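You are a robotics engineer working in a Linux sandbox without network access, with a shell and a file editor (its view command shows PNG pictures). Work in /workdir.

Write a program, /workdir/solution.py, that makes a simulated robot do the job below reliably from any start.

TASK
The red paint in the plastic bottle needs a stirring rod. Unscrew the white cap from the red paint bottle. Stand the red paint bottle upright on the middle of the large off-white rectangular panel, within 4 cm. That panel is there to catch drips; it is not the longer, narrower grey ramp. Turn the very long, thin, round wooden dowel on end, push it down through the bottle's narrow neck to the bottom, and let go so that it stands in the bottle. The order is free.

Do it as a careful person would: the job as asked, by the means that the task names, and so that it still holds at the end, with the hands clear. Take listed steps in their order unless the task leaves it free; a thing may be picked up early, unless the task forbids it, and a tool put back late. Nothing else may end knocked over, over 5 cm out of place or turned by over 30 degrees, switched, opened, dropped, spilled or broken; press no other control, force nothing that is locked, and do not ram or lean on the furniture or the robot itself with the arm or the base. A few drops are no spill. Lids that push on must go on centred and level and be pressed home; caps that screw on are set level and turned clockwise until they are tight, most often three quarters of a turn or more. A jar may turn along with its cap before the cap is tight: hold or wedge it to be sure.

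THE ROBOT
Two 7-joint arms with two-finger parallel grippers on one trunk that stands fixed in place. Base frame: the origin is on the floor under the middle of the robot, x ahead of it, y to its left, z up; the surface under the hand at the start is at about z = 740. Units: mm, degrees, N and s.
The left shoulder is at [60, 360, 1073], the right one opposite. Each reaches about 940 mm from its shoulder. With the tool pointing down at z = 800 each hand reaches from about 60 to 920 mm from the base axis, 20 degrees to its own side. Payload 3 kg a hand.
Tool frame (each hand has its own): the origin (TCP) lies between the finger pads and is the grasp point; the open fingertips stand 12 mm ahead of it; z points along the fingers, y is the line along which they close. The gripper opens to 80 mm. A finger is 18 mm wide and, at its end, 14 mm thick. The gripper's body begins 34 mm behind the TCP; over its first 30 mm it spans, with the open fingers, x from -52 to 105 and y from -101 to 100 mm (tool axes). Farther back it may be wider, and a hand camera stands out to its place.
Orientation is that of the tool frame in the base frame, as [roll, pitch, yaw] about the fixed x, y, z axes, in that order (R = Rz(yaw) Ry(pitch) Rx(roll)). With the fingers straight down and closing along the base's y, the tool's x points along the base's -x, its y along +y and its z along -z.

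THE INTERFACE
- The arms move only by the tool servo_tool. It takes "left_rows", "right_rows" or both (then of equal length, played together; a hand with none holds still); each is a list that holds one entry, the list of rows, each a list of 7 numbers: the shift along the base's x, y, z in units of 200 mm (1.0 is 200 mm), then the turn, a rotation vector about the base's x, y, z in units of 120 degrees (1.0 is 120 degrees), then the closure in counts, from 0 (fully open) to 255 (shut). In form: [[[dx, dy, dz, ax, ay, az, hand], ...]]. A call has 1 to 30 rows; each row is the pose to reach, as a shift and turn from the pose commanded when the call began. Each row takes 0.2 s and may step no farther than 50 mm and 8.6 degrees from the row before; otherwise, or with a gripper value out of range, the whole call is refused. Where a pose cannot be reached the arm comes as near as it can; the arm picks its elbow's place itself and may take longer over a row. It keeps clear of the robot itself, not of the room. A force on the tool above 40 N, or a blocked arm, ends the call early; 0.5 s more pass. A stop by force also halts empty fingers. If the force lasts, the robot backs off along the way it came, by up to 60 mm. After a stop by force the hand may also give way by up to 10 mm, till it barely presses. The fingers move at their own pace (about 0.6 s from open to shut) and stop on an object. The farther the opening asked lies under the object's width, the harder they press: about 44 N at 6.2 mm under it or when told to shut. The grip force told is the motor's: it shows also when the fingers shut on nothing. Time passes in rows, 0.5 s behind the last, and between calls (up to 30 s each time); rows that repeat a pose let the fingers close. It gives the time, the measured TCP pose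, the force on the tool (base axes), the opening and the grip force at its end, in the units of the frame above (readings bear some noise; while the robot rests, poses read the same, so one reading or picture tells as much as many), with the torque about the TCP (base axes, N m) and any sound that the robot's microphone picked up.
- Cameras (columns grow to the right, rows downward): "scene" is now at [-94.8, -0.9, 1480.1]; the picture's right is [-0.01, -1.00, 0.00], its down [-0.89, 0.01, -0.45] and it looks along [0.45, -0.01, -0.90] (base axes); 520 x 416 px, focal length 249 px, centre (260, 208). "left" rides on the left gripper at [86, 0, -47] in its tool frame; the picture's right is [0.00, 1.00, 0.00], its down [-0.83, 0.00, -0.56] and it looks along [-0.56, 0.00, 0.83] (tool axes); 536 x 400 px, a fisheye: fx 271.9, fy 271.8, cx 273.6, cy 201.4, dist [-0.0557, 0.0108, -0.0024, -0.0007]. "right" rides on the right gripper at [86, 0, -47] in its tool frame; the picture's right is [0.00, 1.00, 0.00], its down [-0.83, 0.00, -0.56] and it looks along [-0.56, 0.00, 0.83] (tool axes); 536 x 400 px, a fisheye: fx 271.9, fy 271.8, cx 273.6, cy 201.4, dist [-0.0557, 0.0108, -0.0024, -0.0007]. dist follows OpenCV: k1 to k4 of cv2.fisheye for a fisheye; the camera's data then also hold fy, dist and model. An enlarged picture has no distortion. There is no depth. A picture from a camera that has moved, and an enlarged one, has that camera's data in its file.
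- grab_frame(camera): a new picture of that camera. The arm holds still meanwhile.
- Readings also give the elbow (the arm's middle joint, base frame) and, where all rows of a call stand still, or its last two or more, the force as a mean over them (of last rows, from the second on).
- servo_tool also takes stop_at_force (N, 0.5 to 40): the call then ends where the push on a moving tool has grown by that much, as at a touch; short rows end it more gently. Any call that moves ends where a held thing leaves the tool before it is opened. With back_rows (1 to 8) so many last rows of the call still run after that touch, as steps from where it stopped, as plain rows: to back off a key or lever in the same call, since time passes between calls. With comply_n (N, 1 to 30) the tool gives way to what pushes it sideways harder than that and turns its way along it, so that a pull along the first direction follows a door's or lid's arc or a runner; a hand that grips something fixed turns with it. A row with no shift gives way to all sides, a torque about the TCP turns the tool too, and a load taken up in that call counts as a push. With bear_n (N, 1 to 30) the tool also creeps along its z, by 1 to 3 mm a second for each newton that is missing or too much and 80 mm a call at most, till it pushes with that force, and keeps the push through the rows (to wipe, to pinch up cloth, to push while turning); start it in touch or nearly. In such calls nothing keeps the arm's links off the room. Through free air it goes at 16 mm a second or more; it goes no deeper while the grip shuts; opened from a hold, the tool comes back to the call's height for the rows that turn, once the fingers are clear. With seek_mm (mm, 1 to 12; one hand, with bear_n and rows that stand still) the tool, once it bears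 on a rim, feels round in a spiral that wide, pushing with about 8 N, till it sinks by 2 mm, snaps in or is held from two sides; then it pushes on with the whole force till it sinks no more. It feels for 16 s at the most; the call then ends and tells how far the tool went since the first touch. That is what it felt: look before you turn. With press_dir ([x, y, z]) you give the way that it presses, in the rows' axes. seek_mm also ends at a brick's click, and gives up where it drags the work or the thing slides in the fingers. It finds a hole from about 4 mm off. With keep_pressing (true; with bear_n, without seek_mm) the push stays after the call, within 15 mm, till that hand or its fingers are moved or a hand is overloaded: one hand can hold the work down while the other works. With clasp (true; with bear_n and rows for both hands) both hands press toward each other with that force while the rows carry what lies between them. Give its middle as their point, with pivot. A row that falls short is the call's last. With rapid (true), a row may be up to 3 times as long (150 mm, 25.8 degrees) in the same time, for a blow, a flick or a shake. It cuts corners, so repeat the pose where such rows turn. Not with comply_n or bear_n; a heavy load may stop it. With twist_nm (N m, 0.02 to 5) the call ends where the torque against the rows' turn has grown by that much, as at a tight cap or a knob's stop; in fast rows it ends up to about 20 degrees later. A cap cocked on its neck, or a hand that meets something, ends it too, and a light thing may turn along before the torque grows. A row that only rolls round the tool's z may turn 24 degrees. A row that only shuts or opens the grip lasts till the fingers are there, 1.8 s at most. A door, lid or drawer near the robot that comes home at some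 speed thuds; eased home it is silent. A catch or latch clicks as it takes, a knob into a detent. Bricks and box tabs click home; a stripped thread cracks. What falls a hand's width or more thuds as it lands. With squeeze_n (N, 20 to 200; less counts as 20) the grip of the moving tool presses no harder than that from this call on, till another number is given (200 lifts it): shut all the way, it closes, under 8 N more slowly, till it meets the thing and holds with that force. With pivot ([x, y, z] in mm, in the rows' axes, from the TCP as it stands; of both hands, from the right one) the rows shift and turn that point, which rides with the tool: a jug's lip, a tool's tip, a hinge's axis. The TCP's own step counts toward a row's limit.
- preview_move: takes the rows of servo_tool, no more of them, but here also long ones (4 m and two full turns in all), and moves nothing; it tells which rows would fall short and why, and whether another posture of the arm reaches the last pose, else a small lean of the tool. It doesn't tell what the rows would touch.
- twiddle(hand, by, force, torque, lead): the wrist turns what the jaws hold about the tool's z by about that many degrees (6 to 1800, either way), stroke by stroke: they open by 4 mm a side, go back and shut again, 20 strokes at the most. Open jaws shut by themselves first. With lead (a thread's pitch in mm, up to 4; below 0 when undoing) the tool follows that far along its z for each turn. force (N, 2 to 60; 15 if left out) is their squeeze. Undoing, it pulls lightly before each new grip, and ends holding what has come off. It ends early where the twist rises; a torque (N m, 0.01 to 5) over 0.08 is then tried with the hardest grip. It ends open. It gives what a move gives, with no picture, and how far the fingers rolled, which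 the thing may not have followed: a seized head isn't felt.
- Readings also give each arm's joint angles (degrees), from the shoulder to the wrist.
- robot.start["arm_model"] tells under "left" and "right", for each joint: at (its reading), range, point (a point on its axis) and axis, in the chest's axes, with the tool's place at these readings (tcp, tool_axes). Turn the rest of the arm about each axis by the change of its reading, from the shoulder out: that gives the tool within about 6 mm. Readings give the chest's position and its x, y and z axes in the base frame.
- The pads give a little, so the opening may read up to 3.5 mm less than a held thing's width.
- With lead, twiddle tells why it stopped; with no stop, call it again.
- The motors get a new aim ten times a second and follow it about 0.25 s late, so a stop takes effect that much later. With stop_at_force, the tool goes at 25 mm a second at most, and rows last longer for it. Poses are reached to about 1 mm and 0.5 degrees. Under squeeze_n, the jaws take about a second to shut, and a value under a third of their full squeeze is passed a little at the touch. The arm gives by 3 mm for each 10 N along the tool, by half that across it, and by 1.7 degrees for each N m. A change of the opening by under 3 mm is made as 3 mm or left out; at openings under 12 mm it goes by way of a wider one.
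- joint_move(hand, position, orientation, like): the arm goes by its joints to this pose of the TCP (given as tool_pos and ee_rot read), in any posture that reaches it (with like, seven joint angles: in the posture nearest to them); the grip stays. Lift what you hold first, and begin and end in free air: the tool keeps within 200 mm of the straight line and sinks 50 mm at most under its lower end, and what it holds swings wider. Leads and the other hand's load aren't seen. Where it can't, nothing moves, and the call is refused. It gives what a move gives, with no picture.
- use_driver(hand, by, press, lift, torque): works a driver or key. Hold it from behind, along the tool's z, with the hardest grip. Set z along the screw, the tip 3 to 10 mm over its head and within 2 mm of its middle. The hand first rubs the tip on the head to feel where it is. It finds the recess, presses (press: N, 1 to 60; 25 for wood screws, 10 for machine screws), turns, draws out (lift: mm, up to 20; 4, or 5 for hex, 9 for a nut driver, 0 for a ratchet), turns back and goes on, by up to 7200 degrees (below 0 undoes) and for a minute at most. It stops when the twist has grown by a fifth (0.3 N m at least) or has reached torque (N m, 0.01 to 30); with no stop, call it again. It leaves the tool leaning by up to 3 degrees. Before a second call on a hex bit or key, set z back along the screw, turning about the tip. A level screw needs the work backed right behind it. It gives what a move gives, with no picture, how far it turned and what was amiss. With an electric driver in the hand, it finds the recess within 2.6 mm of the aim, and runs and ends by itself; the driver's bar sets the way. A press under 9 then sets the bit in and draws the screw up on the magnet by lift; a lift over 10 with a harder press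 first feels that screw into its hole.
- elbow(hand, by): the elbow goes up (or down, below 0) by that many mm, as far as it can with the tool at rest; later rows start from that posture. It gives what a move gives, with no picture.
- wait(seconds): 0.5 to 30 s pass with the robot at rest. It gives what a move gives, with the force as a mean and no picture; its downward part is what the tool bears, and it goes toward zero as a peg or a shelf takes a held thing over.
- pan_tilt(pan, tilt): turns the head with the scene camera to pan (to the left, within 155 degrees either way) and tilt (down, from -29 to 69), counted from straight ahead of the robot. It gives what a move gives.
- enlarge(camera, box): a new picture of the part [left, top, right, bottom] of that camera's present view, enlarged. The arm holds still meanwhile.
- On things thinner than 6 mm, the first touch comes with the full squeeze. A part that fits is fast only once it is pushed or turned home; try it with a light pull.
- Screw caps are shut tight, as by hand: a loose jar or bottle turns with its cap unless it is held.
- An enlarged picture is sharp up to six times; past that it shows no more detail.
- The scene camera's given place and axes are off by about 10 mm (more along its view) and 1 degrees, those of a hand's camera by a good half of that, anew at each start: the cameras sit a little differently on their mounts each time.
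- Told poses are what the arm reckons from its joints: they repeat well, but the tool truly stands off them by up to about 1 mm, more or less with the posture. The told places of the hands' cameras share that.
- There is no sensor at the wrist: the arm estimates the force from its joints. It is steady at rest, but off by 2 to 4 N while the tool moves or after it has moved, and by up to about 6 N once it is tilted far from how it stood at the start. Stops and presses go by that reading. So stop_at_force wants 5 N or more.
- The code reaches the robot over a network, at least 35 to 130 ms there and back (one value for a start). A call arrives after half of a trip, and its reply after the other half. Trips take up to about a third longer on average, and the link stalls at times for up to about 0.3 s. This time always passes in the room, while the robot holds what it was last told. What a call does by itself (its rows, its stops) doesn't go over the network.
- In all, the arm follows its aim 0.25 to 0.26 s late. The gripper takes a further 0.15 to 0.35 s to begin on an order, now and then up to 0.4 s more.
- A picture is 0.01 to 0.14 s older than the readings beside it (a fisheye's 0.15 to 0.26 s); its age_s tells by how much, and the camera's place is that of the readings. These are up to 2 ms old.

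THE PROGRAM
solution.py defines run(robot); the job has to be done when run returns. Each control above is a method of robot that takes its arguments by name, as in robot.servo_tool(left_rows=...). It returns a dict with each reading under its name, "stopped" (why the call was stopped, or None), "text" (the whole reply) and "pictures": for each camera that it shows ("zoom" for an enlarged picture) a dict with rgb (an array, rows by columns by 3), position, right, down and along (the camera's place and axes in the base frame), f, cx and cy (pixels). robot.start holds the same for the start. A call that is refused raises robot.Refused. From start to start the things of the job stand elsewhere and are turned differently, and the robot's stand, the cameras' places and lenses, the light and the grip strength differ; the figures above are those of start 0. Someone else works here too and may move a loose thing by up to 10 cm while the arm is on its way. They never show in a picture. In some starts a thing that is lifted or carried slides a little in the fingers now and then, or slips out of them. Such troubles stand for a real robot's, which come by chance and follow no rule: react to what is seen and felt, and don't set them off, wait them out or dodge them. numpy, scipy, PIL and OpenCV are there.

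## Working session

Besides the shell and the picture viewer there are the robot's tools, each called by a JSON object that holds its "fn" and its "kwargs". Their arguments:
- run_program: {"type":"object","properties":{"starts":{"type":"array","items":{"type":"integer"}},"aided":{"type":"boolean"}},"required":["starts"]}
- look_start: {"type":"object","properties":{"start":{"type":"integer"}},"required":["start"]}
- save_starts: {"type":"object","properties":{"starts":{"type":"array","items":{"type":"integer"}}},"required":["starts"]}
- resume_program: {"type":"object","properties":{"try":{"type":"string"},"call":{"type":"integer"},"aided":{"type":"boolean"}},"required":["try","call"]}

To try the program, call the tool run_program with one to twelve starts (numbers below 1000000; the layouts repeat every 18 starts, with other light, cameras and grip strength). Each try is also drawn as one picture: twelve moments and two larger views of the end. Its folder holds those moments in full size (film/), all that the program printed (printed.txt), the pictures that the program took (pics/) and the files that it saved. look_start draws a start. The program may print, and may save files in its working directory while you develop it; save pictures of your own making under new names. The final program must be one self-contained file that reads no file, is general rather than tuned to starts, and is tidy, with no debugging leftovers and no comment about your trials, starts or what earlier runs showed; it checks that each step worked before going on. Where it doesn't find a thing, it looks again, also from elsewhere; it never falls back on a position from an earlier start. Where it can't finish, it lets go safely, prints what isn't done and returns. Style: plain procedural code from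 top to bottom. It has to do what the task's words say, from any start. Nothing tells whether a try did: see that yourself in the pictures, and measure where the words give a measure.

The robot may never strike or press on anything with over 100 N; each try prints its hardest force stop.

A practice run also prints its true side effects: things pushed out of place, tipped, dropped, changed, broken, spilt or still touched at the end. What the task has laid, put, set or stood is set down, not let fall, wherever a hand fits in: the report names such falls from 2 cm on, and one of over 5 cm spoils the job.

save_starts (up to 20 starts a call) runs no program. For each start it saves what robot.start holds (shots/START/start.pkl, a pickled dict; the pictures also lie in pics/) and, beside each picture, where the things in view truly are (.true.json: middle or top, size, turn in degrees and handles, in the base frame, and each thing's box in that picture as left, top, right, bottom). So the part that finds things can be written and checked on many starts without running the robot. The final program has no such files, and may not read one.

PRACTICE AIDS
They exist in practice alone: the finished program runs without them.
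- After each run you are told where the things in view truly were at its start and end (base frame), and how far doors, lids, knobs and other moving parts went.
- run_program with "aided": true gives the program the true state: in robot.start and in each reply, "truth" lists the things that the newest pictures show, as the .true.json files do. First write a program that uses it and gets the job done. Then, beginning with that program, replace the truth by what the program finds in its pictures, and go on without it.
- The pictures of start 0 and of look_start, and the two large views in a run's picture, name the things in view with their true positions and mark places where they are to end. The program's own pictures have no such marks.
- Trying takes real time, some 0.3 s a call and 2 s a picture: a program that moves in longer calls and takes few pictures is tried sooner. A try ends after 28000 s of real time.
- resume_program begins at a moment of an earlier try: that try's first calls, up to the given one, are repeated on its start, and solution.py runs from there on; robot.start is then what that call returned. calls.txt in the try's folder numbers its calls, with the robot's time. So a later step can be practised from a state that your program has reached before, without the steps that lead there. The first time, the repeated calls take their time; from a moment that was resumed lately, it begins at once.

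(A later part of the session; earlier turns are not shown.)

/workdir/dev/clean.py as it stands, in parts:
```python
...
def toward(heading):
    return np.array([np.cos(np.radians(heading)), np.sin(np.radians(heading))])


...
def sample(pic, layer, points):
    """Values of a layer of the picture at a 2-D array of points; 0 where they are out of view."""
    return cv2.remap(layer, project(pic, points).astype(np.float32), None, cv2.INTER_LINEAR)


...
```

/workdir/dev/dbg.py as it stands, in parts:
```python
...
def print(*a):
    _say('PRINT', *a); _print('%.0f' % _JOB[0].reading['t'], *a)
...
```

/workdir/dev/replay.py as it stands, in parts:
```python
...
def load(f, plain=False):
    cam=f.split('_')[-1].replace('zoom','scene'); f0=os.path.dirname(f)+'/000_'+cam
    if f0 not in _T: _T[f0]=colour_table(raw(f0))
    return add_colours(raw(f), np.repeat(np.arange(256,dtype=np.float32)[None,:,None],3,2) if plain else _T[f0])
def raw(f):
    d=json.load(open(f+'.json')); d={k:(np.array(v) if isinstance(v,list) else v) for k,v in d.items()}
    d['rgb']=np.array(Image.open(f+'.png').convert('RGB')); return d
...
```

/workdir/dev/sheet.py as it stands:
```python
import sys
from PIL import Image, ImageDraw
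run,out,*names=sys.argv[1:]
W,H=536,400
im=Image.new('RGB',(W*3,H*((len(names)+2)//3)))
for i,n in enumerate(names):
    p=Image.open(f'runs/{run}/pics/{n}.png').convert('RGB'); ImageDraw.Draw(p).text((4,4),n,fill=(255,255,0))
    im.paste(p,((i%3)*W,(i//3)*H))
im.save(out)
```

View /tmp/a.png

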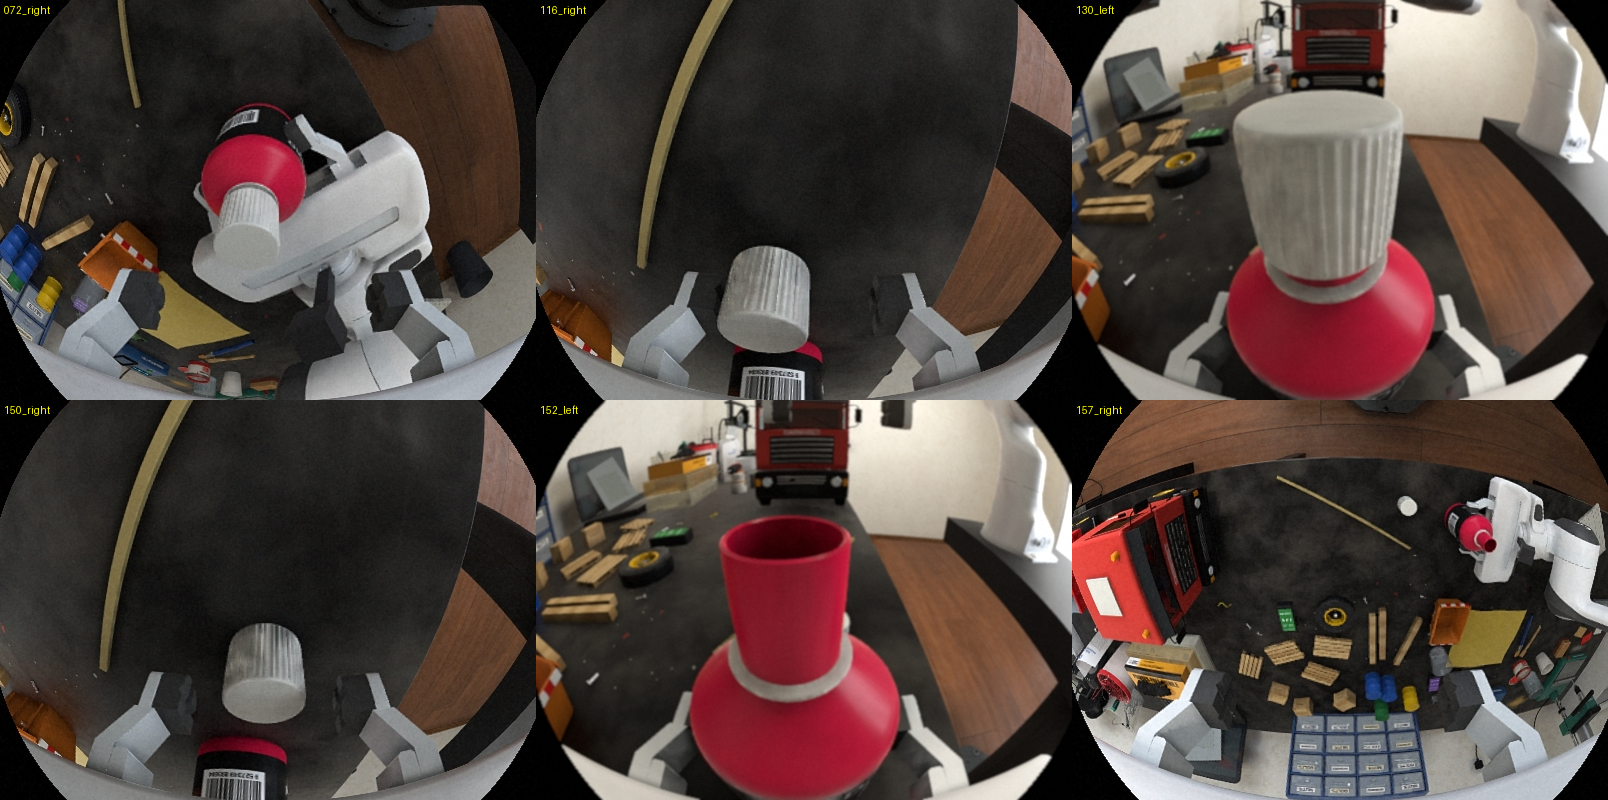

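View /tmp/b.png

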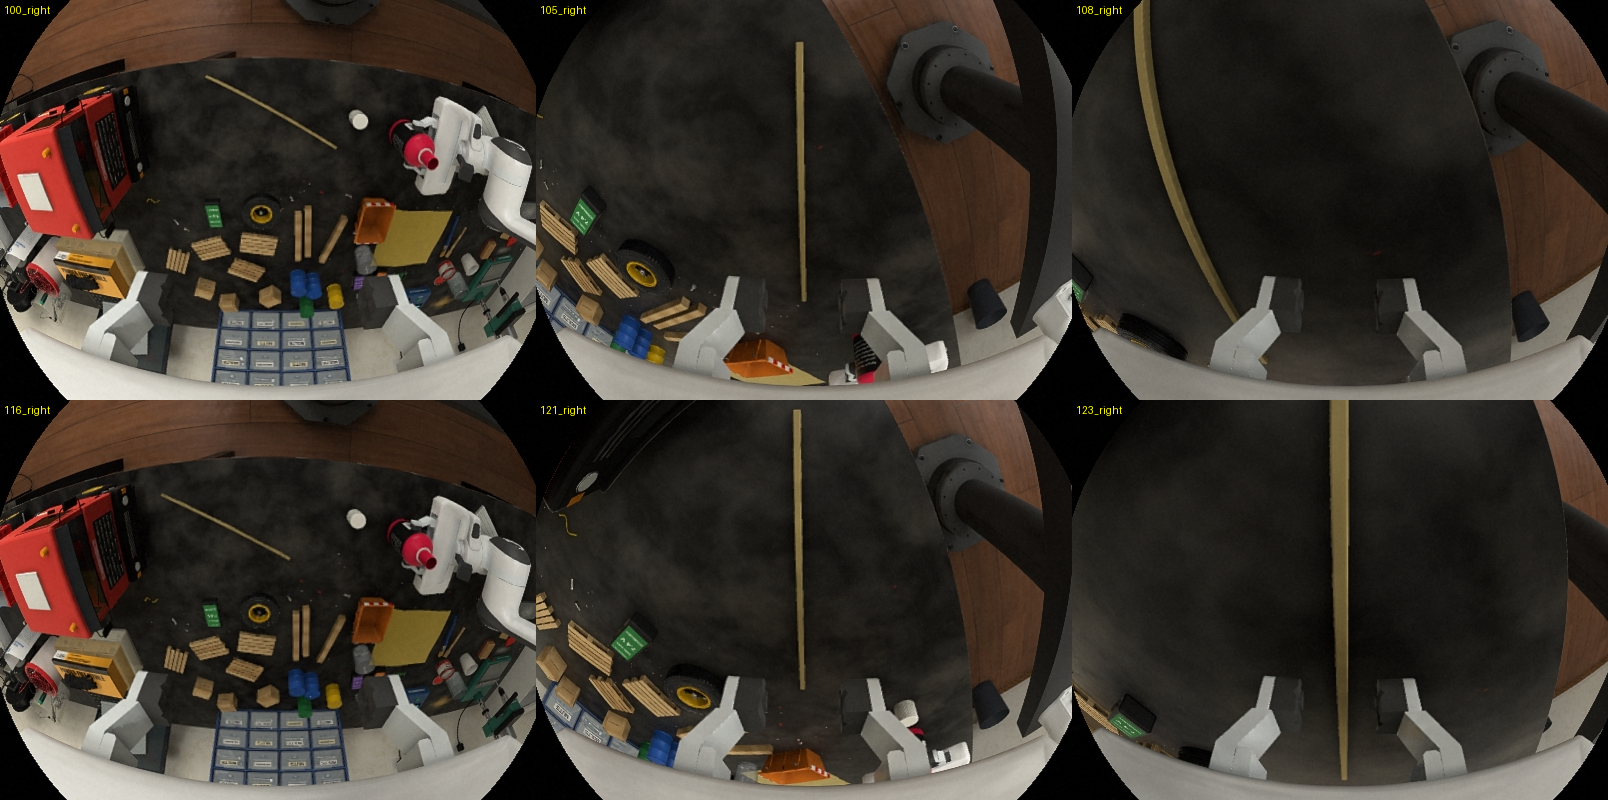

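{"fn": "run_program", "kwargs": {"starts": [612,613,614,615,616,617,700,701,702,703,704,705]}}

```text
start 612: the program ran to its end; ended at 258 s after 155 calls; force stops 0; side effects: none; picture: runs/051_start612/film.png
truly, at the start (base frame, mm): red paint bottle middle [396.0, 56.0, 806.0], turned -92.0 degrees; spare floor panel middle [472.0, 371.0, 744.0], turned -19.0 degrees; wooden dowel middle [450.0, -222.0, 742.0], turned -30.0 degrees; lid middle [396.0, 56.0, 862.0], turned -92.0 degrees; spare wheel middle [670.0, -245.0, 751.0], turned -90.0 degrees; model skip middle [680.0, 5.0, 763.0], turned 0.0 degrees; paint brush middle [764.0, 291.0, 745.0], turned 5.0 degrees; model timber middle [735.0, -138.0, 747.0], turned -85.0 degrees; paint stirrer middle [791.0, 334.0, 744.0], turned -10.0 degrees; model timber middle [750.0, -160.0, 747.0], turned -86.0 degrees; model timber middle [760.0, -75.0, 747.0], turned -104.0 degrees; green battery middle [680.0, -350.0, 750.0], turned -86.0 degrees; mixing cup middle [870.0, 430.0, 770.0], turned -90.0 degrees; model pallet middle [775.0, -255.0, 745.0], turned -99.0 degrees; yellow duster middle [773.0, 156.0, 740.0], its own corners [[673.0, 260.0, 741.0], [667.0, 62.0, 741.0], [866.0, 56.0, 742.0], [872.0, 253.0, 741.0]], 100% lying open
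truly, at the end (base frame, mm): red paint bottle middle [463.0, 364.0, 814.0], turned -92.0 degrees; spare floor panel middle [472.0, 371.0, 744.0], turned -19.0 degrees; wooden dowel middle [462.0, 371.0, 892.0], turned -174.0 degrees; lid middle [461.0, -71.0, 754.0], turned 151.0 degrees; model skip middle [680.0, 5.0, 763.0], turned 0.0 degrees; spare wheel middle [670.0, -245.0, 751.0], turned -90.0 degrees; model timber middle [735.0, -138.0, 747.0], turned -85.0 degrees; model timber middle [760.0, -75.0, 747.0], turned -104.0 degrees; model timber middle [750.0, -160.0, 747.0], turned -86.0 degrees
truly, parts that move: near cab door turns from 0 (shut) to 80 (open) degrees: 0 at the start, 0 to 0 on the way, 0 at the end; far cab door turns from 0 (shut) to 80 (open) degrees: 0 at the start, 0 to 0 on the way, 0 at the end; truck front wheels turns from 0 (shut) to 360 (open) degrees: -0 at the start, -0 to -0 on the way, -0 at the end
The open bottle stands on the panel with the dowel in it.

start 613: the program ran to its end; ended at 247 s after 156 calls; force stops 0; side effects: none; picture: runs/051_start613/film.png
truly, at the start (base frame, mm): red paint bottle middle [334.0, -14.0, 806.0], turned 152.0 degrees; spare floor panel middle [465.0, 433.0, 744.0], turned -65.0 degrees; wooden dowel middle [400.0, -222.0, 742.0], turned -30.0 degrees; paint brush middle [714.0, 291.0, 745.0], turned 5.0 degrees; paint stirrer middle [741.0, 334.0, 744.0], turned -10.0 degrees; spare wheel middle [620.0, -245.0, 751.0], turned -90.0 degrees; lid middle [334.0, -14.0, 862.0], turned 152.0 degrees; yellow duster middle [723.0, 156.0, 740.0], its own corners [[623.0, 260.0, 741.0], [617.0, 62.0, 741.0], [816.0, 56.0, 742.0], [822.0, 253.0,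 741.0]], 100% lying open; mixing cup middle [820.0, 430.0, 770.0], turned -90.0 degrees
truly, at the end (base frame, mm): red paint bottle middle [454.0, 428.0, 814.0], turned 150.0 degrees; spare floor panel middle [465.0, 433.0, 744.0], turned -65.0 degrees; wooden dowel middle [454.0, 422.0, 892.0], turned 177.0 degrees; lid middle [424.0, -60.0, 754.0], turned 38.0 degrees; model skip middle [630.0, 5.0, 763.0], turned 0.0 degrees; model timber middle [685.0, -138.0, 747.0], turned -85.0 degrees; model timber middle [710.0, -75.0, 747.0], turned -104.0 degrees; spare wheel middle [620.0, -245.0, 751.0], turned -90.0 degrees; model timber middle [700.0, -160.0, 747.0], turned -86.0 degrees; cup of nuts middle [755.0, 15.0, 770.0], turned -90.0 degrees
truly, parts that move: near cab door turns from 0 (shut) to 80 (open) degrees: 0 at the start, 0 to 0 on the way, 0 at the end; far cab door turns from 0 (shut) to 80 (open) degrees: 0 at the start, 0 to 0 on the way, 0 at the end; truck front wheels turns from 0 (shut) to 360 (open) degrees: -0 at the start, -0 to -0 on the way, -0 at the end; drill switch turns from 0 (shut) to 24 (open) degrees: -0 at the start, -0 to -0 on the way, -0 at the end
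The open bottle stands on the panel with the dowel in it.

start 614: the program ran to its end; ended at 218 s after 137 calls; force stops 0; side effects: none; picture: runs/051_start614/film.png
truly, at the start (base frame, mm): red paint bottle middle [481.0, 37.0, 806.0], turned -3.0 degrees; spare floor panel middle [492.0, 364.0, 744.0], turned -66.0 degrees; wooden dowel middle [450.0, -222.0, 742.0], turned -30.0 degrees; lid middle [481.0, 37.0, 862.0], turned -3.0 degrees; spare wheel middle [670.0, -245.0, 751.0], turned -90.0 degrees; model timber middle [735.0, -138.0, 747.0], turned -85.0 degrees; model timber middle [750.0, -160.0, 747.0], turned -86.0 degrees; model skip middle [680.0, 5.0, 763.0], turned 0.0 degrees; model timber middle [760.0, -75.0, 747.0], turned -104.0 degrees; model pallet middle [775.0, -255.0, 745.0], turned -99.0 degrees; green battery middle [680.0, -350.0, 750.0], turned -86.0 degrees; cup of nuts middle [805.0, 15.0, 770.0], turned -90.0 degrees; far cab door middle [549.0, -545.0, 899.0], turned to 0.0 degrees (shut 0.0, open 80.0)
truly, at the end (base frame, mm): red paint bottle middle [489.0, 369.0, 814.0], turned -3.0 degrees; spare floor panel middle [492.0, 364.0, 744.0], turned -66.0 degrees; wooden dowel middle [490.0, 363.0, 892.0], turned -179.0 degrees; lid middle [459.0, -72.0, 754.0], turned -118.0 degrees; model skip middle [680.0, 5.0, 763.0], turned 0.0 degrees; spare wheel middle [670.0, -245.0, 751.0], turned -90.0 degrees; model timber middle [735.0, -138.0, 747.0], turned -85.0 degrees; model timber middle [760.0, -75.0, 747.0], turned -104.0 degrees; model timber middle [750.0, -160.0, 747.0], turned -86.0 degrees
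truly, parts that move: far cab door turns from 0 (shut) to 80 (open) degrees: 0 at the start, 0 to 0 on the way, 0 at the end; near cab door turns from 0 (shut) to 80 (open) degrees: 0 at the start, 0 to 0 on the way, 0 at the end; truck front wheels turns from 0 (shut) to 360 (open) degrees: -0 at the start, -0 to -0 on the way, -0 at the end
The open bottle stands on the panel with the dowel in it.

start 615: the program ran to its end; ended at 265 s after 162 calls; force stops 0; side effects: none; picture: runs/051_start615/film.png
truly, at the start (base frame, mm): red paint bottle middle [401.0, 151.0, 806.0], turned 122.0 degrees; spare floor panel middle [465.0, 431.0, 744.0], turned -24.0 degrees; wooden dowel middle [450.0, -172.0, 742.0], turned -30.0 degrees; lid middle [401.0, 151.0, 862.0], turned 121.0 degrees; model skip middle [680.0, 55.0, 763.0], turned 0.0 degrees; paint brush middle [764.0, 341.0, 745.0], turned 5.0 degrees; model timber middle [735.0, -88.0, 747.0], turned -85.0 degrees; model timber middle [760.0, -25.0, 747.0], turned -104.0 degrees; cup of nuts middle [805.0, 65.0, 770.0], turned -90.0 degrees; model timber middle [750.0, -110.0, 747.0], turned -86.0 degrees; spare wheel middle [670.0, -195.0, 751.0], turned -90.0 degrees; paint stirrer middle [791.0, 384.0, 744.0], turned -10.0 degrees
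truly, at the end (base frame, mm): red paint bottle middle [462.0, 427.0, 814.0], turned 122.0 degrees; spare floor panel middle [465.0, 431.0, 744.0], turned -24.0 degrees; wooden dowel middle [464.0, 421.0, 892.0], turned -178.0 degrees; lid middle [414.0, -64.0, 754.0], turned 7.0 degrees; model skip middle [680.0, 55.0, 763.0], turned 0.0 degrees; spare wheel middle [670.0, -195.0, 751.0], turned -90.0 degrees; model timber middle [735.0, -88.0, 747.0], turned -85.0 degrees; model timber middle [750.0, -110.0, 747.0], turned -86.0 degrees; model timber middle [760.0, -25.0, 747.0], turned -104.0 degrees
truly, parts that move: near cab door turns from 0 (shut) to 80 (open) degrees: 0 at the start, 0 to 0 on the way, 0 at the end; far cab door turns from 0 (shut) to 80 (open) degrees: 0 at the start, 0 to 0 on the way, 0 at the end; truck front wheels turns from 0 (shut) to 360 (open) degrees: -0 at the start, -0 to -0 on the way, -0 at the end
The open bottle stands on the panel with the dowel in it.

start 616: the program ran to its end; ended at 230 s after 146 calls; force stops 0; side effects: none; picture: runs/051_start616/film.png
truly, at the start (base frame, mm): red paint bottle middle [567.0, -95.0, 806.0], turned 23.0 degrees; spare floor panel middle [435.0, 119.0, 744.0], turned -74.0 degrees; wooden dowel middle [450.0, -272.0, 742.0], turned -30.0 degrees; lid middle [567.0, -95.0, 862.0], turned 23.0 degrees; near cab door middle [375.0, -595.0, 899.0], turned to 0.0 degrees (shut 0.0, open 80.0); far cab door middle [549.0, -595.0, 899.0], turned to 0.0 degrees (shut 0.0, open 80.0)
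truly, at the end (base frame, mm): red paint bottle middle [438.0, 126.0, 814.0], turned 21.0 degrees; spare floor panel middle [435.0, 119.0, 744.0], turned -74.0 degrees; wooden dowel middle [438.0, 133.0, 892.0], turned -179.0 degrees; lid middle [424.0, -169.0, 754.0], turned -93.0 degrees; stray screw middle [632.0, -107.0, 742.0], turned -106.0 degrees; model skip middle [680.0, -45.0, 763.0], turned 0.0 degrees; spare wheel middle [670.0, -295.0, 751.0], turned -90.0 degrees; model timber middle [735.0, -188.0, 747.0], turned -85.0 degrees; model timber middle [750.0, -210.0, 747.0], turned -86.0 degrees; model timber middle [760.0, -125.0, 747.0], turned -104.0 degrees
truly, parts that move: near cab door turns from 0 (shut) to 80 (open) degrees: 0 at the start, 0 to 0 on the way, 0 at the end; far cab door turns from 0 (shut) to 80 (open) degrees: 0 at the start, 0 to 0 on the way, 0 at the end; truck front wheels turns from 0 (shut) to 360 (open) degrees: -0 at the start, -0 to -0 on the way, -0 at the end
The open bottle stands on the panel with the dowel in it.

start 617: the program ran to its end; ended at 263 s after 163 calls; force stops 0; side effects: none; picture: runs/051_start617/film.png
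truly, at the start (base frame, mm): red paint bottle middle [412.0, 50.0, 806.0], turned 3.0 degrees; spare floor panel middle [476.0, 311.0, 744.0], turned 21.0 degrees; wooden dowel middle [450.0, -222.0, 742.0], turned -30.0 degrees; lid middle [412.0, 50.0, 862.0], turned 3.0 degrees; spare wheel middle [670.0, -245.0, 751.0], turned -90.0 degrees; model timber middle [750.0, -160.0, 747.0], turned -86.0 degrees; model timber middle [735.0, -138.0, 747.0], turned -85.0 degrees; model pallet middle [775.0, -255.0, 745.0], turned -99.0 degrees; green battery middle [680.0, -350.0, 750.0], turned -86.0 degrees; far cab door middle [549.0, -545.0, 899.0], turned to 0.0 degrees (shut 0.0, open 80.0); model timber middle [760.0, -75.0, 747.0], turned -104.0 degrees
truly, at the end (base frame, mm): red paint bottle middle [488.0, 310.0, 814.0], turned 4.0 degrees; spare floor panel middle [476.0, 311.0, 744.0], turned 21.0 degrees; wooden dowel middle [487.0, 316.0, 892.0], turned -176.0 degrees; lid middle [461.0, -70.0, 754.0], turned -113.0 degrees; model skip middle [680.0, 5.0, 763.0], turned 0.0 degrees; spare wheel middle [670.0, -245.0, 751.0], turned -90.0 degrees; model timber middle [735.0, -138.0, 747.0], turned -85.0 degrees; model timber middle [760.0, -75.0, 747.0], turned -104.0 degrees; model timber middle [750.0, -160.0, 747.0], turned -86.0 degrees
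truly, parts that move: far cab door turns from 0 (shut) to 80 (open) degrees: 0 at the start, 0 to 0 on the way, 0 at the end; near cab door turns from 0 (shut) to 80 (open) degrees: 0 at the start, 0 to 0 on the way, 0 at the end; truck front wheels turns from 0 (shut) to 360 (open) degrees: -0 at the start, -0 to -0 on the way, -0 at the end
Setback: the dowel is not where it was.
The open bottle stands on the panel with the dowel in it.

start 700: the program ran to its end; ended at 243 s after 150 calls; force stops 0; side effects: none; picture: runs/051_start700/film.png
truly, at the start (base frame, mm): red paint bottle middle [441.0, 38.0, 806.0], turned 60.0 degrees; spare floor panel middle [475.0, 386.0, 744.0], turned -82.0 degrees; wooden dowel middle [450.0, -222.0, 742.0], turned -30.0 degrees; lid middle [441.0, 38.0, 862.0], turned 60.0 degrees; spare wheel middle [670.0, -245.0, 751.0], turned -90.0 degrees; model skip middle [680.0, 5.0, 763.0], turned 0.0 degrees; paint brush middle [764.0, 291.0, 745.0], turned 5.0 degrees; model timber middle [735.0, -138.0, 747.0], turned -85.0 degrees; paint stirrer middle [791.0, 334.0, 744.0], turned -10.0 degrees; model timber middle [750.0, -160.0, 747.0], turned -86.0 degrees; model timber middle [760.0, -75.0, 747.0], turned -104.0 degrees; yellow duster middle [773.0, 156.0, 740.0], its own corners [[673.0, 260.0, 741.0], [667.0, 62.0, 741.0], [866.0, 56.0, 742.0], [872.0, 253.0, 741.0]], 100% lying open
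truly, at the end (base frame, mm): red paint bottle middle [470.0, 388.0, 814.0], turned 58.0 degrees; spare floor panel middle [475.0, 386.0, 744.0], turned -82.0 degrees; wooden dowel middle [471.0, 395.0, 892.0], turned 177.0 degrees; lid middle [457.0, -75.0, 754.0], turned -59.0 degrees; model skip middle [680.0, 5.0, 763.0], turned 0.0 degrees; spare wheel middle [670.0, -245.0, 751.0], turned -90.0 degrees; model timber middle [735.0, -138.0, 747.0], turned -85.0 degrees; model timber middle [760.0, -75.0, 747.0], turned -104.0 degrees
truly, parts that move: near cab door turns from 0 (shut) to 80 (open) degrees: 0 at the start, 0 to 0 on the way, 0 at the end; far cab door turns from 0 (shut) to 80 (open) degrees: 0 at the start, 0 to 0 on the way, 0 at the end; truck front wheels turns from 0 (shut) to 360 (open) degrees: -0 at the start, -0 to -0 on the way, -0 at the end
The open bottle stands on the panel with the dowel in it.

start 701: the program ran to its end; ended at 243 s after 153 calls; force stops 0; side effects: none; picture: runs/051_start701/film.png
truly, at the start (base frame, mm): red paint bottle middle [582.0, 156.0, 806.0], turned -97.0 degrees; spare floor panel middle [410.0, 251.0, 744.0], turned -82.0 degrees; wooden dowel middle [450.0, -172.0, 742.0], turned -30.0 degrees; spare wheel middle [670.0, -195.0, 751.0], turned -90.0 degrees; lid middle [582.0, 156.0, 862.0], turned -97.0 degrees; model timber middle [735.0, -88.0, 747.0], turned -85.0 degrees; model timber middle [750.0, -110.0, 747.0], turned -86.0 degrees; model pallet middle [775.0, -205.0, 745.0], turned -99.0 degrees; green battery middle [680.0, -300.0, 750.0], turned -86.0 degrees; model timber middle [760.0, -25.0, 747.0], turned -104.0 degrees; far cab door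 middle [549.0, -495.0, 899.0], turned to 0.0 degrees (shut 0.0, open 80.0); model skip middle [680.0, 55.0, 763.0], turned 0.0 degrees
truly, at the end (base frame, mm): red paint bottle middle [411.0, 248.0, 814.0], turned -98.0 degrees; spare floor panel middle [410.0, 251.0, 744.0], turned -82.0 degrees; wooden dowel middle [411.0, 254.0, 892.0], turned -177.0 degrees; lid middle [439.0, -67.0, 754.0], turned 147.0 degrees; model skip middle [680.0, 55.0, 763.0], turned 0.0 degrees; spare wheel middle [670.0, -195.0, 751.0], turned -90.0 degrees; model timber middle [735.0, -88.0, 747.0], turned -85.0 degrees; model timber middle [750.0, -110.0, 747.0], turned -86.0 degrees; model timber middle [760.0, -25.0, 747.0], turned -104.0 degrees
truly, parts that move: far cab door turns from 0 (shut) to 80 (open) degrees: 0 at the start, 0 to 0 on the way, 0 at the end; near cab door turns from 0 (shut) to 80 (open) degrees: 0 at the start, 0 to 0 on the way, 0 at the end; truck front wheels turns from 0 (shut) to 360 (open) degrees: -0 at the start, -0 to -0 on the way, -0 at the end
The open bottle stands on the panel with the dowel in it.

start 702: the program ran to its end; ended at 289 s after 191 calls; force stops 0; side effects: none; picture: runs/051_start702/film.png
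truly, at the start (base frame, mm): red paint bottle middle [396.0, 56.0, 806.0], turned -92.0 degrees; spare floor panel middle [472.0, 371.0, 744.0], turned -19.0 degrees; wooden dowel middle [450.0, -222.0, 742.0], turned -30.0 degrees; lid middle [396.0, 56.0, 862.0], turned -92.0 degrees; model skip middle [680.0, 5.0, 763.0], turned 0.0 degrees; spare wheel middle [670.0, -245.0, 751.0], turned -90.0 degrees
truly, at the end (base frame, mm): red paint bottle middle [471.0, 368.0, 814.0], turned -92.0 degrees; spare floor panel middle [472.0, 371.0, 744.0], turned -19.0 degrees; wooden dowel middle [469.0, 375.0, 892.0], turned -177.0 degrees; near cab door middle [375.0, -545.0, 899.0], turned to 0.0 degrees (shut 0.0, open 80.0); model truck middle [462.0, -757.0, 885.0], turned -90.0 degrees
truly, parts that move: near cab door turns from 0 (shut) to 80 (open) degrees: 0 at the start, 0 to 0 on the way, 0 at the end; far cab door turns from 0 (shut) to 80 (open) degrees: 0 at the start, 0 to 0 on the way, 0 at the end; truck front wheels turns from 0 (shut) to 360 (open) degrees: -0 at the start, -0 to -0 on the way, -0 at the end
Setback: the dowel does not stand in the bottle.
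Setback: the dowel is not to be seen.
Setback: the dowel is not to be seen.
Setback: the dowel is not to be seen.
The open bottle stands on the panel with the dowel in it.

start 703: the program ran to its end; ended at 259 s after 158 calls; force stops 0; side effects: none; picture: runs/051_start703/film.png
truly, at the start (base frame, mm): red paint bottle middle [334.0, -14.0, 806.0], turned 152.0 degrees; spare floor panel middle [465.0, 433.0, 744.0], turned -65.0 degrees; wooden dowel middle [400.0, -222.0, 742.0], turned -30.0 degrees; lid middle [334.0, -14.0, 862.0], turned 152.0 degrees; spare wheel middle [620.0, -245.0, 751.0], turned -90.0 degrees; paint brush middle [714.0, 291.0, 745.0], turned 5.0 degrees; model timber middle [685.0, -138.0, 747.0], turned -85.0 degrees; model skip middle [630.0, 5.0, 763.0], turned 0.0 degrees; model timber middle [700.0, -160.0, 747.0], turned -86.0 degrees; paint stirrer middle [741.0, 334.0, 744.0], turned -10.0 degrees; model timber middle [710.0, -75.0, 747.0], turned -104.0 degrees; yellow duster middle [723.0, 156.0, 740.0], its own corners [[623.0, 260.0, 741.0], [617.0, 62.0, 741.0], [816.0, 56.0, 742.0], [822.0, 253.0, 741.0]], 100% lying open; model pallet middle [725.0, -255.0, 745.0], turned -99.0 degrees; green battery middle [630.0, -350.0, 750.0], turned -86.0 degrees; cup of nuts middle [755.0, 15.0, 770.0], turned -90.0 degrees; mixing cup middle [820.0, 430.0, 770.0], turned -90.0 degrees
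truly, at the end (base frame, mm): red paint bottle middle [456.0, 431.0, 814.0], turned 152.0 degrees; spare floor panel middle [465.0, 433.0, 744.0], turned -65.0 degrees; wooden dowel middle [455.0, 424.0, 892.0], turned 173.0 degrees; lid middle [429.0, -64.0, 754.0], turned 37.0 degrees; model skip middle [630.0, 5.0, 763.0], turned 0.0 degrees; model timber middle [685.0, -138.0, 747.0], turned -85.0 degrees; spare wheel middle [620.0, -245.0, 751.0], turned -90.0 degrees; model timber middle [710.0, -75.0, 747.0], turned -104.0 degrees; model timber middle [700.0, -160.0, 747.0], turned -86.0 degrees; cup of nuts middle [755.0, 15.0, 770.0], turned -90.0 degrees
truly, parts that move: near cab door turns from 0 (shut) to 80 (open) degrees: 0 at the start, 0 to 0 on the way, 0 at the end; far cab door turns from 0 (shut) to 80 (open) degrees: 0 at the start, 0 to 0 on the way, 0 at the end; truck front wheels turns from 0 (shut) to 360 (open) degrees: -0 at the start, -0 to -0 on the way, -0 at the end; drill switch turns from 0 (shut) to 24 (open) degrees: -0 at the start, -0 to -0 on the way, -0 at the end
The open bottle stands on the panel with the dowel in it.

start 704: the program ran to its end; ended at 217 s after 135 calls; force stops 0; side effects: none; picture: runs/051_start704/film.png
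truly, at the start (base frame, mm): red paint bottle middle [481.0, 37.0, 806.0], turned -3.0 degrees; spare floor panel middle [492.0, 364.0, 744.0], turned -66.0 degrees; wooden dowel middle [450.0, -222.0, 742.0], turned -30.0 degrees; lid middle [481.0, 37.0, 862.0], turned -3.0 degrees; paint brush middle [764.0, 291.0, 745.0], turned 5.0 degrees; yellow duster middle [773.0, 156.0, 740.0], its own corners [[673.0, 260.0, 741.0], [667.0, 62.0, 741.0], [866.0, 56.0, 742.0], [872.0, 253.0, 741.0]], 100% lying open; paint stirrer middle [791.0, 334.0, 744.0], turned -10.0 degrees; model skip middle [680.0, 5.0, 763.0], turned 0.0 degrees; spare wheel middle [670.0, -245.0, 751.0], turned -90.0 degrees
truly, at the end (base frame, mm): red paint bottle middle [492.0, 361.0, 814.0], turned -7.0 degrees; spare floor panel middle [492.0, 364.0, 744.0], turned -66.0 degrees; wooden dowel middle [491.0, 368.0, 892.0], turned -180.0 degrees; lid middle [460.0, -73.0, 754.0], turned -119.0 degrees; model skip middle [680.0, 5.0, 763.0], turned 0.0 degrees; spare wheel middle [670.0, -245.0, 751.0], turned -90.0 degrees; model timber middle [735.0, -138.0, 747.0], turned -85.0 degrees; model timber middle [760.0, -75.0, 747.0], turned -104.0 degrees; model timber middle [750.0, -160.0, 747.0], turned -86.0 degrees
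truly, parts that move: near cab door turns from 0 (shut) to 80 (open) degrees: 0 at the start, 0 to 0 on the way, 0 at the end; far cab door turns from 0 (shut) to 80 (open) degrees: 0 at the start, 0 to 0 on the way, 0 at the end; truck front wheels turns from 0 (shut) to 360 (open) degrees: -0 at the start, -0 to -0 on the way, -0 at the end
The open bottle stands on the panel with the dowel in it.

start 705: the program ran to its end; ended at 255 s after 157 calls; force stops 0; side effects: none; picture: runs/051_start705/film.png
truly, at the start (base frame, mm): red paint bottle middle [401.0, 151.0, 806.0], turned 121.0 degrees; spare floor panel middle [465.0, 431.0, 744.0], turned -24.0 degrees; wooden dowel middle [450.0, -172.0, 742.0], turned -30.0 degrees; lid middle [401.0, 151.0, 862.0], turned 121.0 degrees
truly, at the end (base frame, mm): red paint bottle middle [453.0, 428.0, 814.0], turned 122.0 degrees; spare floor panel middle [465.0, 431.0, 744.0], turned -24.0 degrees; wooden dowel middle [453.0, 434.0, 892.0], turned -178.0 degrees; lid middle [429.0, -68.0, 754.0], turned 6.0 degrees; model skip middle [680.0, 55.0, 763.0], turned 0.0 degrees; spare wheel middle [670.0, -195.0, 751.0], turned -90.0 degrees; model timber middle [735.0, -88.0, 747.0], turned -85.0 degrees; model timber middle [750.0, -110.0, 747.0], turned -86.0 degrees; model timber middle [760.0, -25.0, 747.0], turned -104.0 degrees
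truly, parts that move: near cab door turns from 0 (shut) to 80 (open) degrees: 0 at the start, 0 to 0 on the way, 0 at the end; far cab door turns from 0 (shut) to 80 (open) degrees: 0 at the start, 0 to 0 on the way, 0 at the end; truck front wheels turns from 0 (shut) to 360 (open) degrees: -0 at the start, -0 to -0 on the way, -0 at the end
The open bottle stands on the panel with the dowel in it.
```

```bash
cd /workdir && ls runs/051_start702/pics | grep png | tr '\n' ' '; echo; grep -n grab runs/051_start702/calls.txt | tail -45 | cut -c1-60 | tr '\n' ';'
```

```text
000_left.png 000_right.png 000_scene.png 002_left.png 004_right.png 008_right.png 010_right.png 013_right.png 015_right.png 019_right.png 022_right.png 025_right.png 027_right.png 038_right.png 043_right.png 049_right.png 093_right.png 096_left.png 101_right.png 105_right.png 108_right.png 112_right.png 121_left.png 123_left.png 127_left.png 142_left.png 146_left.png 149_right.png 151_right.png 153_right.png 156_right.png 158_right.png 160_left.png 162_right.png 164_right.png 166_right.png 169_right.png 171_right.png 173_left.png 175_right.png 177_right.png 179_right.png 181_right.png 184_right.png 186_left.png 188_left.png 190_left.png 193_left.png 195_left.png 197_left.png 199_left.png 201_left.png 203_left.png 206_left.png 208_left.png 210_left.png 212_left.png 214_zoom.png 224_left.png 
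32:32 42.8 s grab_frame;36:36 52.7 s grab_frame;41:41 58.4 s grab_frame;75:75 122.7 s grab_frame;77:77 125.0 s grab_frame;81:81 132.9 s grab_frame;85:85 139.6 s grab_frame;87:87 142.0 s grab_frame;91:91 146.4 s grab_frame;98:98 163.4 s grab_frame;100:100 165.1 s grab_frame;103:103 168.6 s grab_frame;116:116 197.3 s grab_frame;119:119 199.8 s grab_frame;122:122 206.1 s grab_frame;124:124 207.6 s grab_frame;126:126 209.4 s grab_frame;128:128 212.2 s grab_frame;130:130 214.2 s grab_frame;132:132 216.1 s grab_frame;134:134 217.6 s grab_frame;136:136 219.0 s grab_frame;138:138 220.9 s grab_frame;140:140 223.7 s grab_frame;142:142 225.7 s grab_frame;144:144 227.6 s grab_frame;146:146 229.1 s grab_frame;148:148 230.7 s grab_frame;150:150 232.5 s grab_frame;152:152 235.4 s grab_frame;154:154 237.4 s grab_frame;156:156 239.2 s grab_frame;158:158 240.8 s grab_frame;160:160 244.6 s grab_frame;162:162 248.4 s grab_frame;164:164 252.2 s grab_frame;166:166 255.4 s grab_frame;168:168 257.0 s grab_frame;170:170 258.6 s grab_frame;172:172 260.2 s grab_frame;174:174 261.8 s grab_frame;176:176 263.4 s grab_frame;178:178 265.0 s grab_frame;180:180 267.6 s grab_frame;191:191 288.6 s grab_frame;
```

View /workdir/runs/051_start702/film.png

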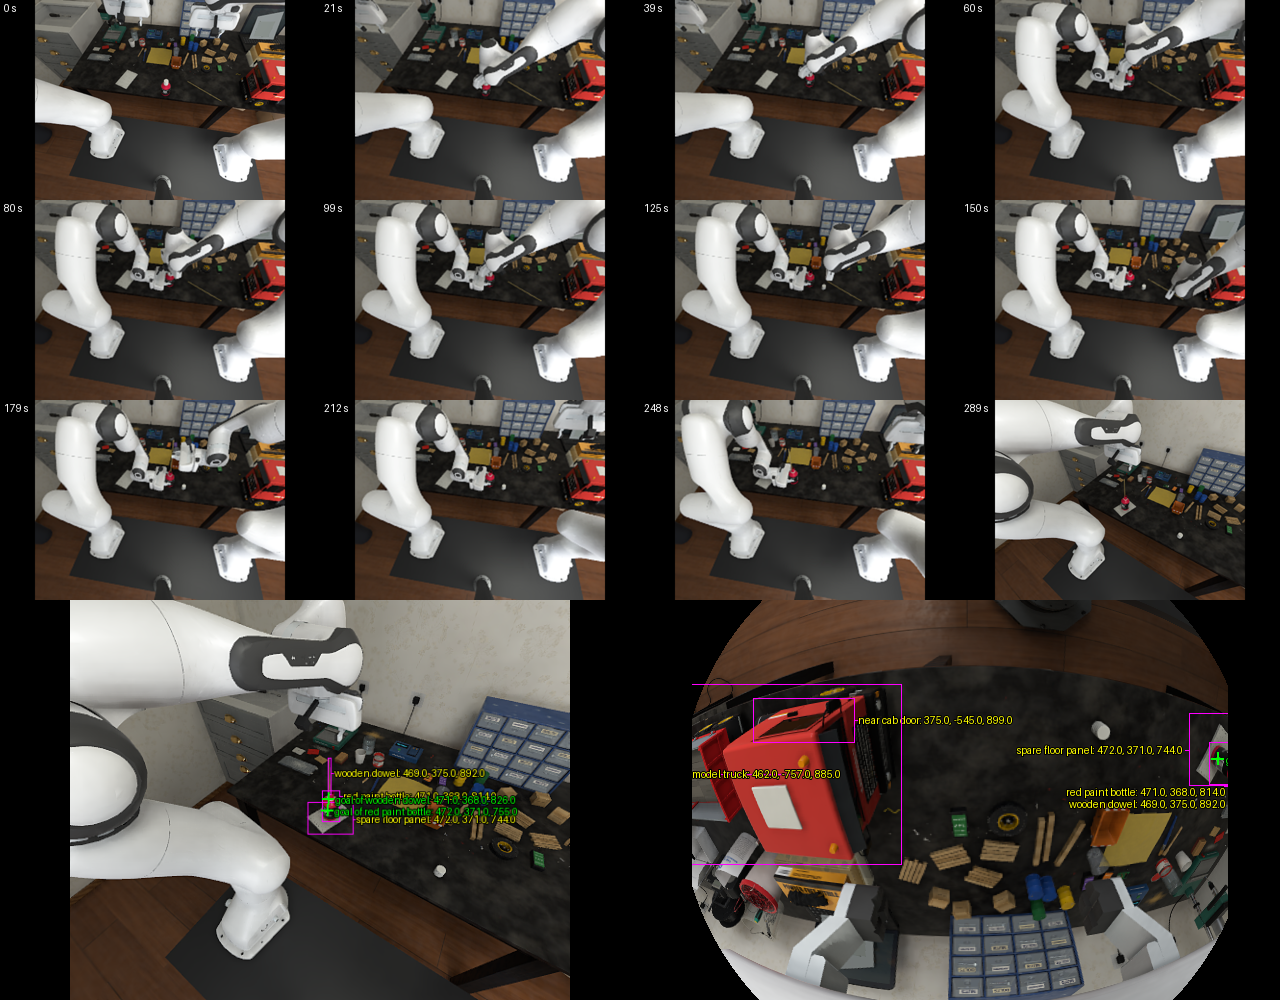

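```bash
cd /workdir && python3 dev/sheet.py 051_start702 /tmp/a.png 127_left 142_left 146_left 160_left 173_left 186_left && cat dev/replay.py
```

```text
import sys, json, glob, os
import numpy as np
from PIL import Image
sys.path.insert(0,'/workdir/dev')
from clean import *
np.set_printoptions(precision=1, suppress=True)
_T={}
def load(f, plain=False):
    cam=f.split('_')[-1].replace('zoom','scene'); f0=os.path.dirname(f)+'/000_'+cam
    if f0 not in _T: _T[f0]=colour_table(raw(f0))
    return add_colours(raw(f), np.repeat(np.arange(256,dtype=np.float32)[None,:,None],3,2) if plain else _T[f0])
def raw(f):
    d=json.load(open(f+'.json')); d={k:(np.array(v) if isinstance(v,list) else v) for k,v in d.items()}
    d['rgb']=np.array(Image.open(f+'.png').convert('RGB')); return d
if __name__=='__main__':
    run_, first = sys.argv[1], int(sys.argv[2])
    ref=None
    for f in sorted(glob.glob('runs/%s/pics/*_left.png'%run_)):
        n=int(os.path.basename(f)[:3])
        if n<first: continue
        pic=load(f[:-4])
        if pic['along'][2]<-0.7: print(n,'from above'); continue
        tcp=pic['position']-[0,47,86]
        guess=tcp+(ref if ref is not None else [0,0,-58])
        b,m=fit_bottle(pic,guess,OPEN_BOTTLE,height=True)
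        if ref is None: err=b-(tcp+[0,0,-58]); 
        ref=b-tcp
        print(n,'tcp',tcp,'base',b-err,'rel',b-err-tcp,'match %.2f'%m)
```

View /tmp/a.png

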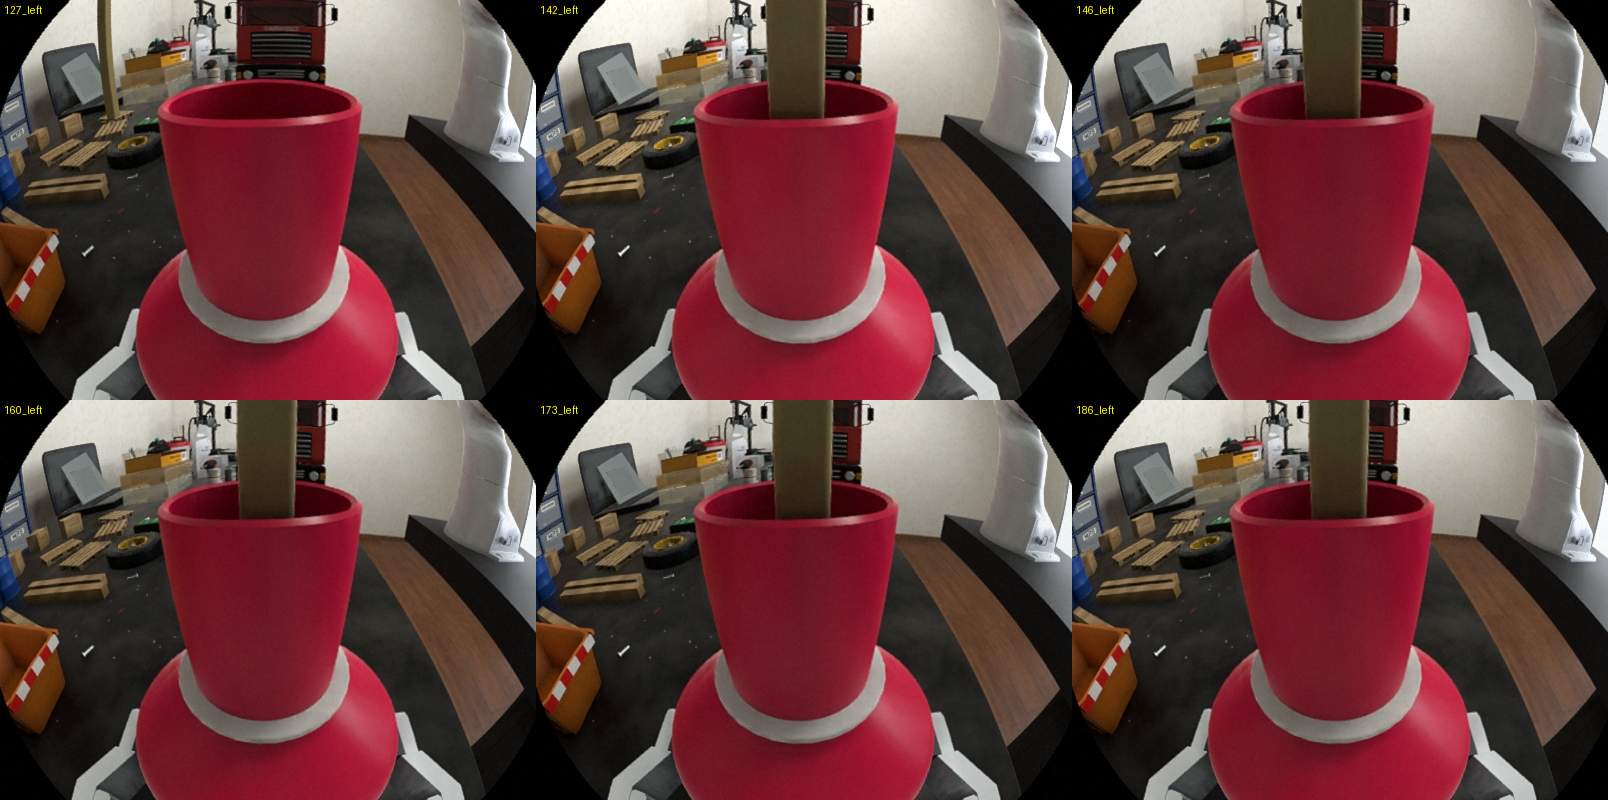

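```bash
cd /workdir && cat > /tmp/w.py <<'EOF'
import sys,glob,os
sys.path.insert(0,'/workdir/dev')
from replay import *
def widths(pic, other, ahead):
    slope, heading = np.mgrid[0.3:-0.8:-0.004, ahead - 22:ahead + 22:0.2]
    points = pic["position"] + np.dstack([*toward(heading), slope])
    bright = other["smooth"] > np.percentile(other["smooth"], 70)
    gain = np.median(pic["smooth"][bright] / other["smooth"][bright])
    now, before = sample(pic, pic["smooth"], points), gain * sample(pic, other["smooth"], points)
    r, g, b = np.moveaxis(now, -1, 0)
    mask = (abs(now - before) > 8 + 0.2 * before).any(2) & (g > 1.15 * b) & (g > 0.5 * r)
    mask = cv2.morphologyEx(mask.astype(np.uint8), cv2.MORPH_OPEN, np.ones((5, 5), np.uint8))
    mask = cv2.morphologyEx(mask, cv2.MORPH_CLOSE, np.ones((15, 1), np.uint8))
    _, labels, stats, _ = cv2.connectedComponentsWithStats(mask)
    out=[]
    for blob in 1 + np.argsort(-stats[1:, cv2.CC_STAT_HEIGHT])[:1]:
        rows, columns = np.nonzero(labels == blob)
        w = np.bincount(rows)[rows]
        out.append((int(np.sort(w)[len(w) // 2]), int(rows[-1]-rows[0]), float(now[max(rows[0] - 12, 0), columns[0]].max()), round(float(slope[rows[-1],0]),2), round(float(heading[0,columns].mean()-270),1)))
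    return out
if __name__=='__main__':
    R='runs/051_start702/pics/'
    ref=load(R+'127_left')
    for n in (142,146,160,173,186):
        print(n,widths(load(R+'%d_left'%n),ref,270))
    # all runs: the three level pictures of the tip measurement, then the check
    rows=[]
    for run in sorted(glob.glob('runs/05[01]_*')+glob.glob('runs/041_*')+glob.glob('runs/032_*')):
        fs=sorted(glob.glob(run+'/pics/*_left.png')); ns=[int(os.path.basename(f)[:3]) for f in fs]
        for i in range(len(ns)-3):
            if ns[i+2]-ns[i]<9 and 10<ns[i+3]-ns[i+2]<30 and raw(fs[i][:-4])['along'][2]>-0.7 and raw(fs[i+3][:-4])['along'][2]>-0.7 and np.linalg.norm(raw(fs[i][:-4])['position']-raw(fs[i+3][:-4])['position'])<3:
                print(run[5:],ns[i+3],widths(load(fs[i+3][:-4]),load(fs[i+2][:-4]),270)); break
EOF
python3 /tmp/w.py
```

```text
142 [(60, 116, 0.0, -0.29, 2.7)]
146 [(60, 116, 0.0, -0.29, 2.7)]
160 [(61, 115, 0.0, -0.29, 1.5)]
173 [(59, 115, 0.0, -0.29, 1.3)]
186 [(60, 115, 0.0, -0.29, 1.4)]
032_start500 146 [(43, 47, 0.0, -0.03, 2.7)]
032_start501 149 [(26, 100, 0.0, -0.23, -3.0)]
032_start502 141 [(30, 90, 0.0, -0.18, 2.5)]
032_start503 146 [(36, 105, 0.0, -0.25, -4.9)]
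032_start504 150 [(26, 101, 0.0, -0.23, 4.3)]
032_start506 123 [(41, 122, 0.0, -0.32, 5.2)]
032_start507 145 [(27, 102, 0.0, -0.23, 5.7)]
032_start508 151 [(31, 149, 0.0, -0.42, -1.4)]
032_start509 142 [(37, 113, 0.0, -0.28, 1.8)]
032_start510 143 [(32, 134, 0.0, -0.37, 2.1)]
032_start511 141 [(38, 101, 0.0, -0.23, -5.8)]
041_start10020 142 [(30, 91, 0.0, -0.19, -5.7)]
041_start10028 121 [(44, 85, 0.0, -0.15, -12.2)]
041_start10030 141 [(41, 72, 0.0, -0.11, 7.7)]
041_start10042 140 [(32, 133, 0.0, -0.36, -6.6)]
041_start10075 159 [(36, 112, 0.0, -0.28, -0.9)]
041_start10077 164 [(24, 137, 0.0, -0.38, -4.3)]
041_start10080 142 [(32, 152, 0.0, -0.44, -3.6)]
041_start10087 140 [(40, 73, 0.0, -0.12, 5.3)]
041_start10102 159 [(30, 128, 0.0, -0.34, 0.9)]
041_start10103 142 [(32, 69, 0.0, -0.1, -6.7)]
041_start10120 143 [(36, 120, 0.0, -0.3, -9.7)]
041_start505 145 [(39, 65, 0.0, -0.09, -3.6)]
050_start600 144 [(27, 112, 0.0, -0.27, 8.5)]
050_start601 141 [(30, 94, 0.0, -0.2, -4.5)]
050_start602 147 [(31, 116, 0.0, -0.29, 1.0)]
050_start603 152 [(28, 141, 0.0, -0.38, -12.5)]
050_start604 158 [(38, 108, 0.0, -0.26, 0.1)]
050_start605 146 [(32, 139, 0.0, -0.38, -5.7)]
050_start606 144 [(33, 103, 0.0, -0.24, -1.4)]
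050_start607 197 [(34, 160, 0.0, -0.46, 12.9)]
050_start608 158 [(30, 79, 0.0, -0.14, -7.5)]
050_start609 150 [(38, 132, 0.0, -0.36, -0.6)]
050_start610 142 [(31, 114, 0.0, -0.28, -4.8)]
050_start611 150 [(36, 99, 0.0, -0.23, -2.5)]
051_start612 147 [(45, 75, 0.0, -0.13, -1.2)]
051_start613 146 [(32, 129, 0.0, -0.34, 1.9)]
051_start614 124 [(37, 66, 0.0, -0.09, -5.5)]
051_start615 146 [(29, 82, 0.0, -0.16, -2.4)]
051_start616 143 [(36, 116, 0.0, -0.29, -5.6)]
051_start617 159 [(50, 161, 0.0, -0.47, -2.2)]
051_start700 141 [(38, 129, 0.0, -0.34, -1.0)]
051_start701 149 [(39, 138, 0.0, -0.38, 5.1)]
051_start702 142 [(60, 116, 0.0, -0.29, 2.7)]
051_start703 147 [(28, 88, 0.0, -0.18, 0.2)]
051_start704 125 [(39, 130, 0.0, -0.34, -4.4)]
051_start705 146 [(45, 65, 0.0, -0.09, 1.3)]
```

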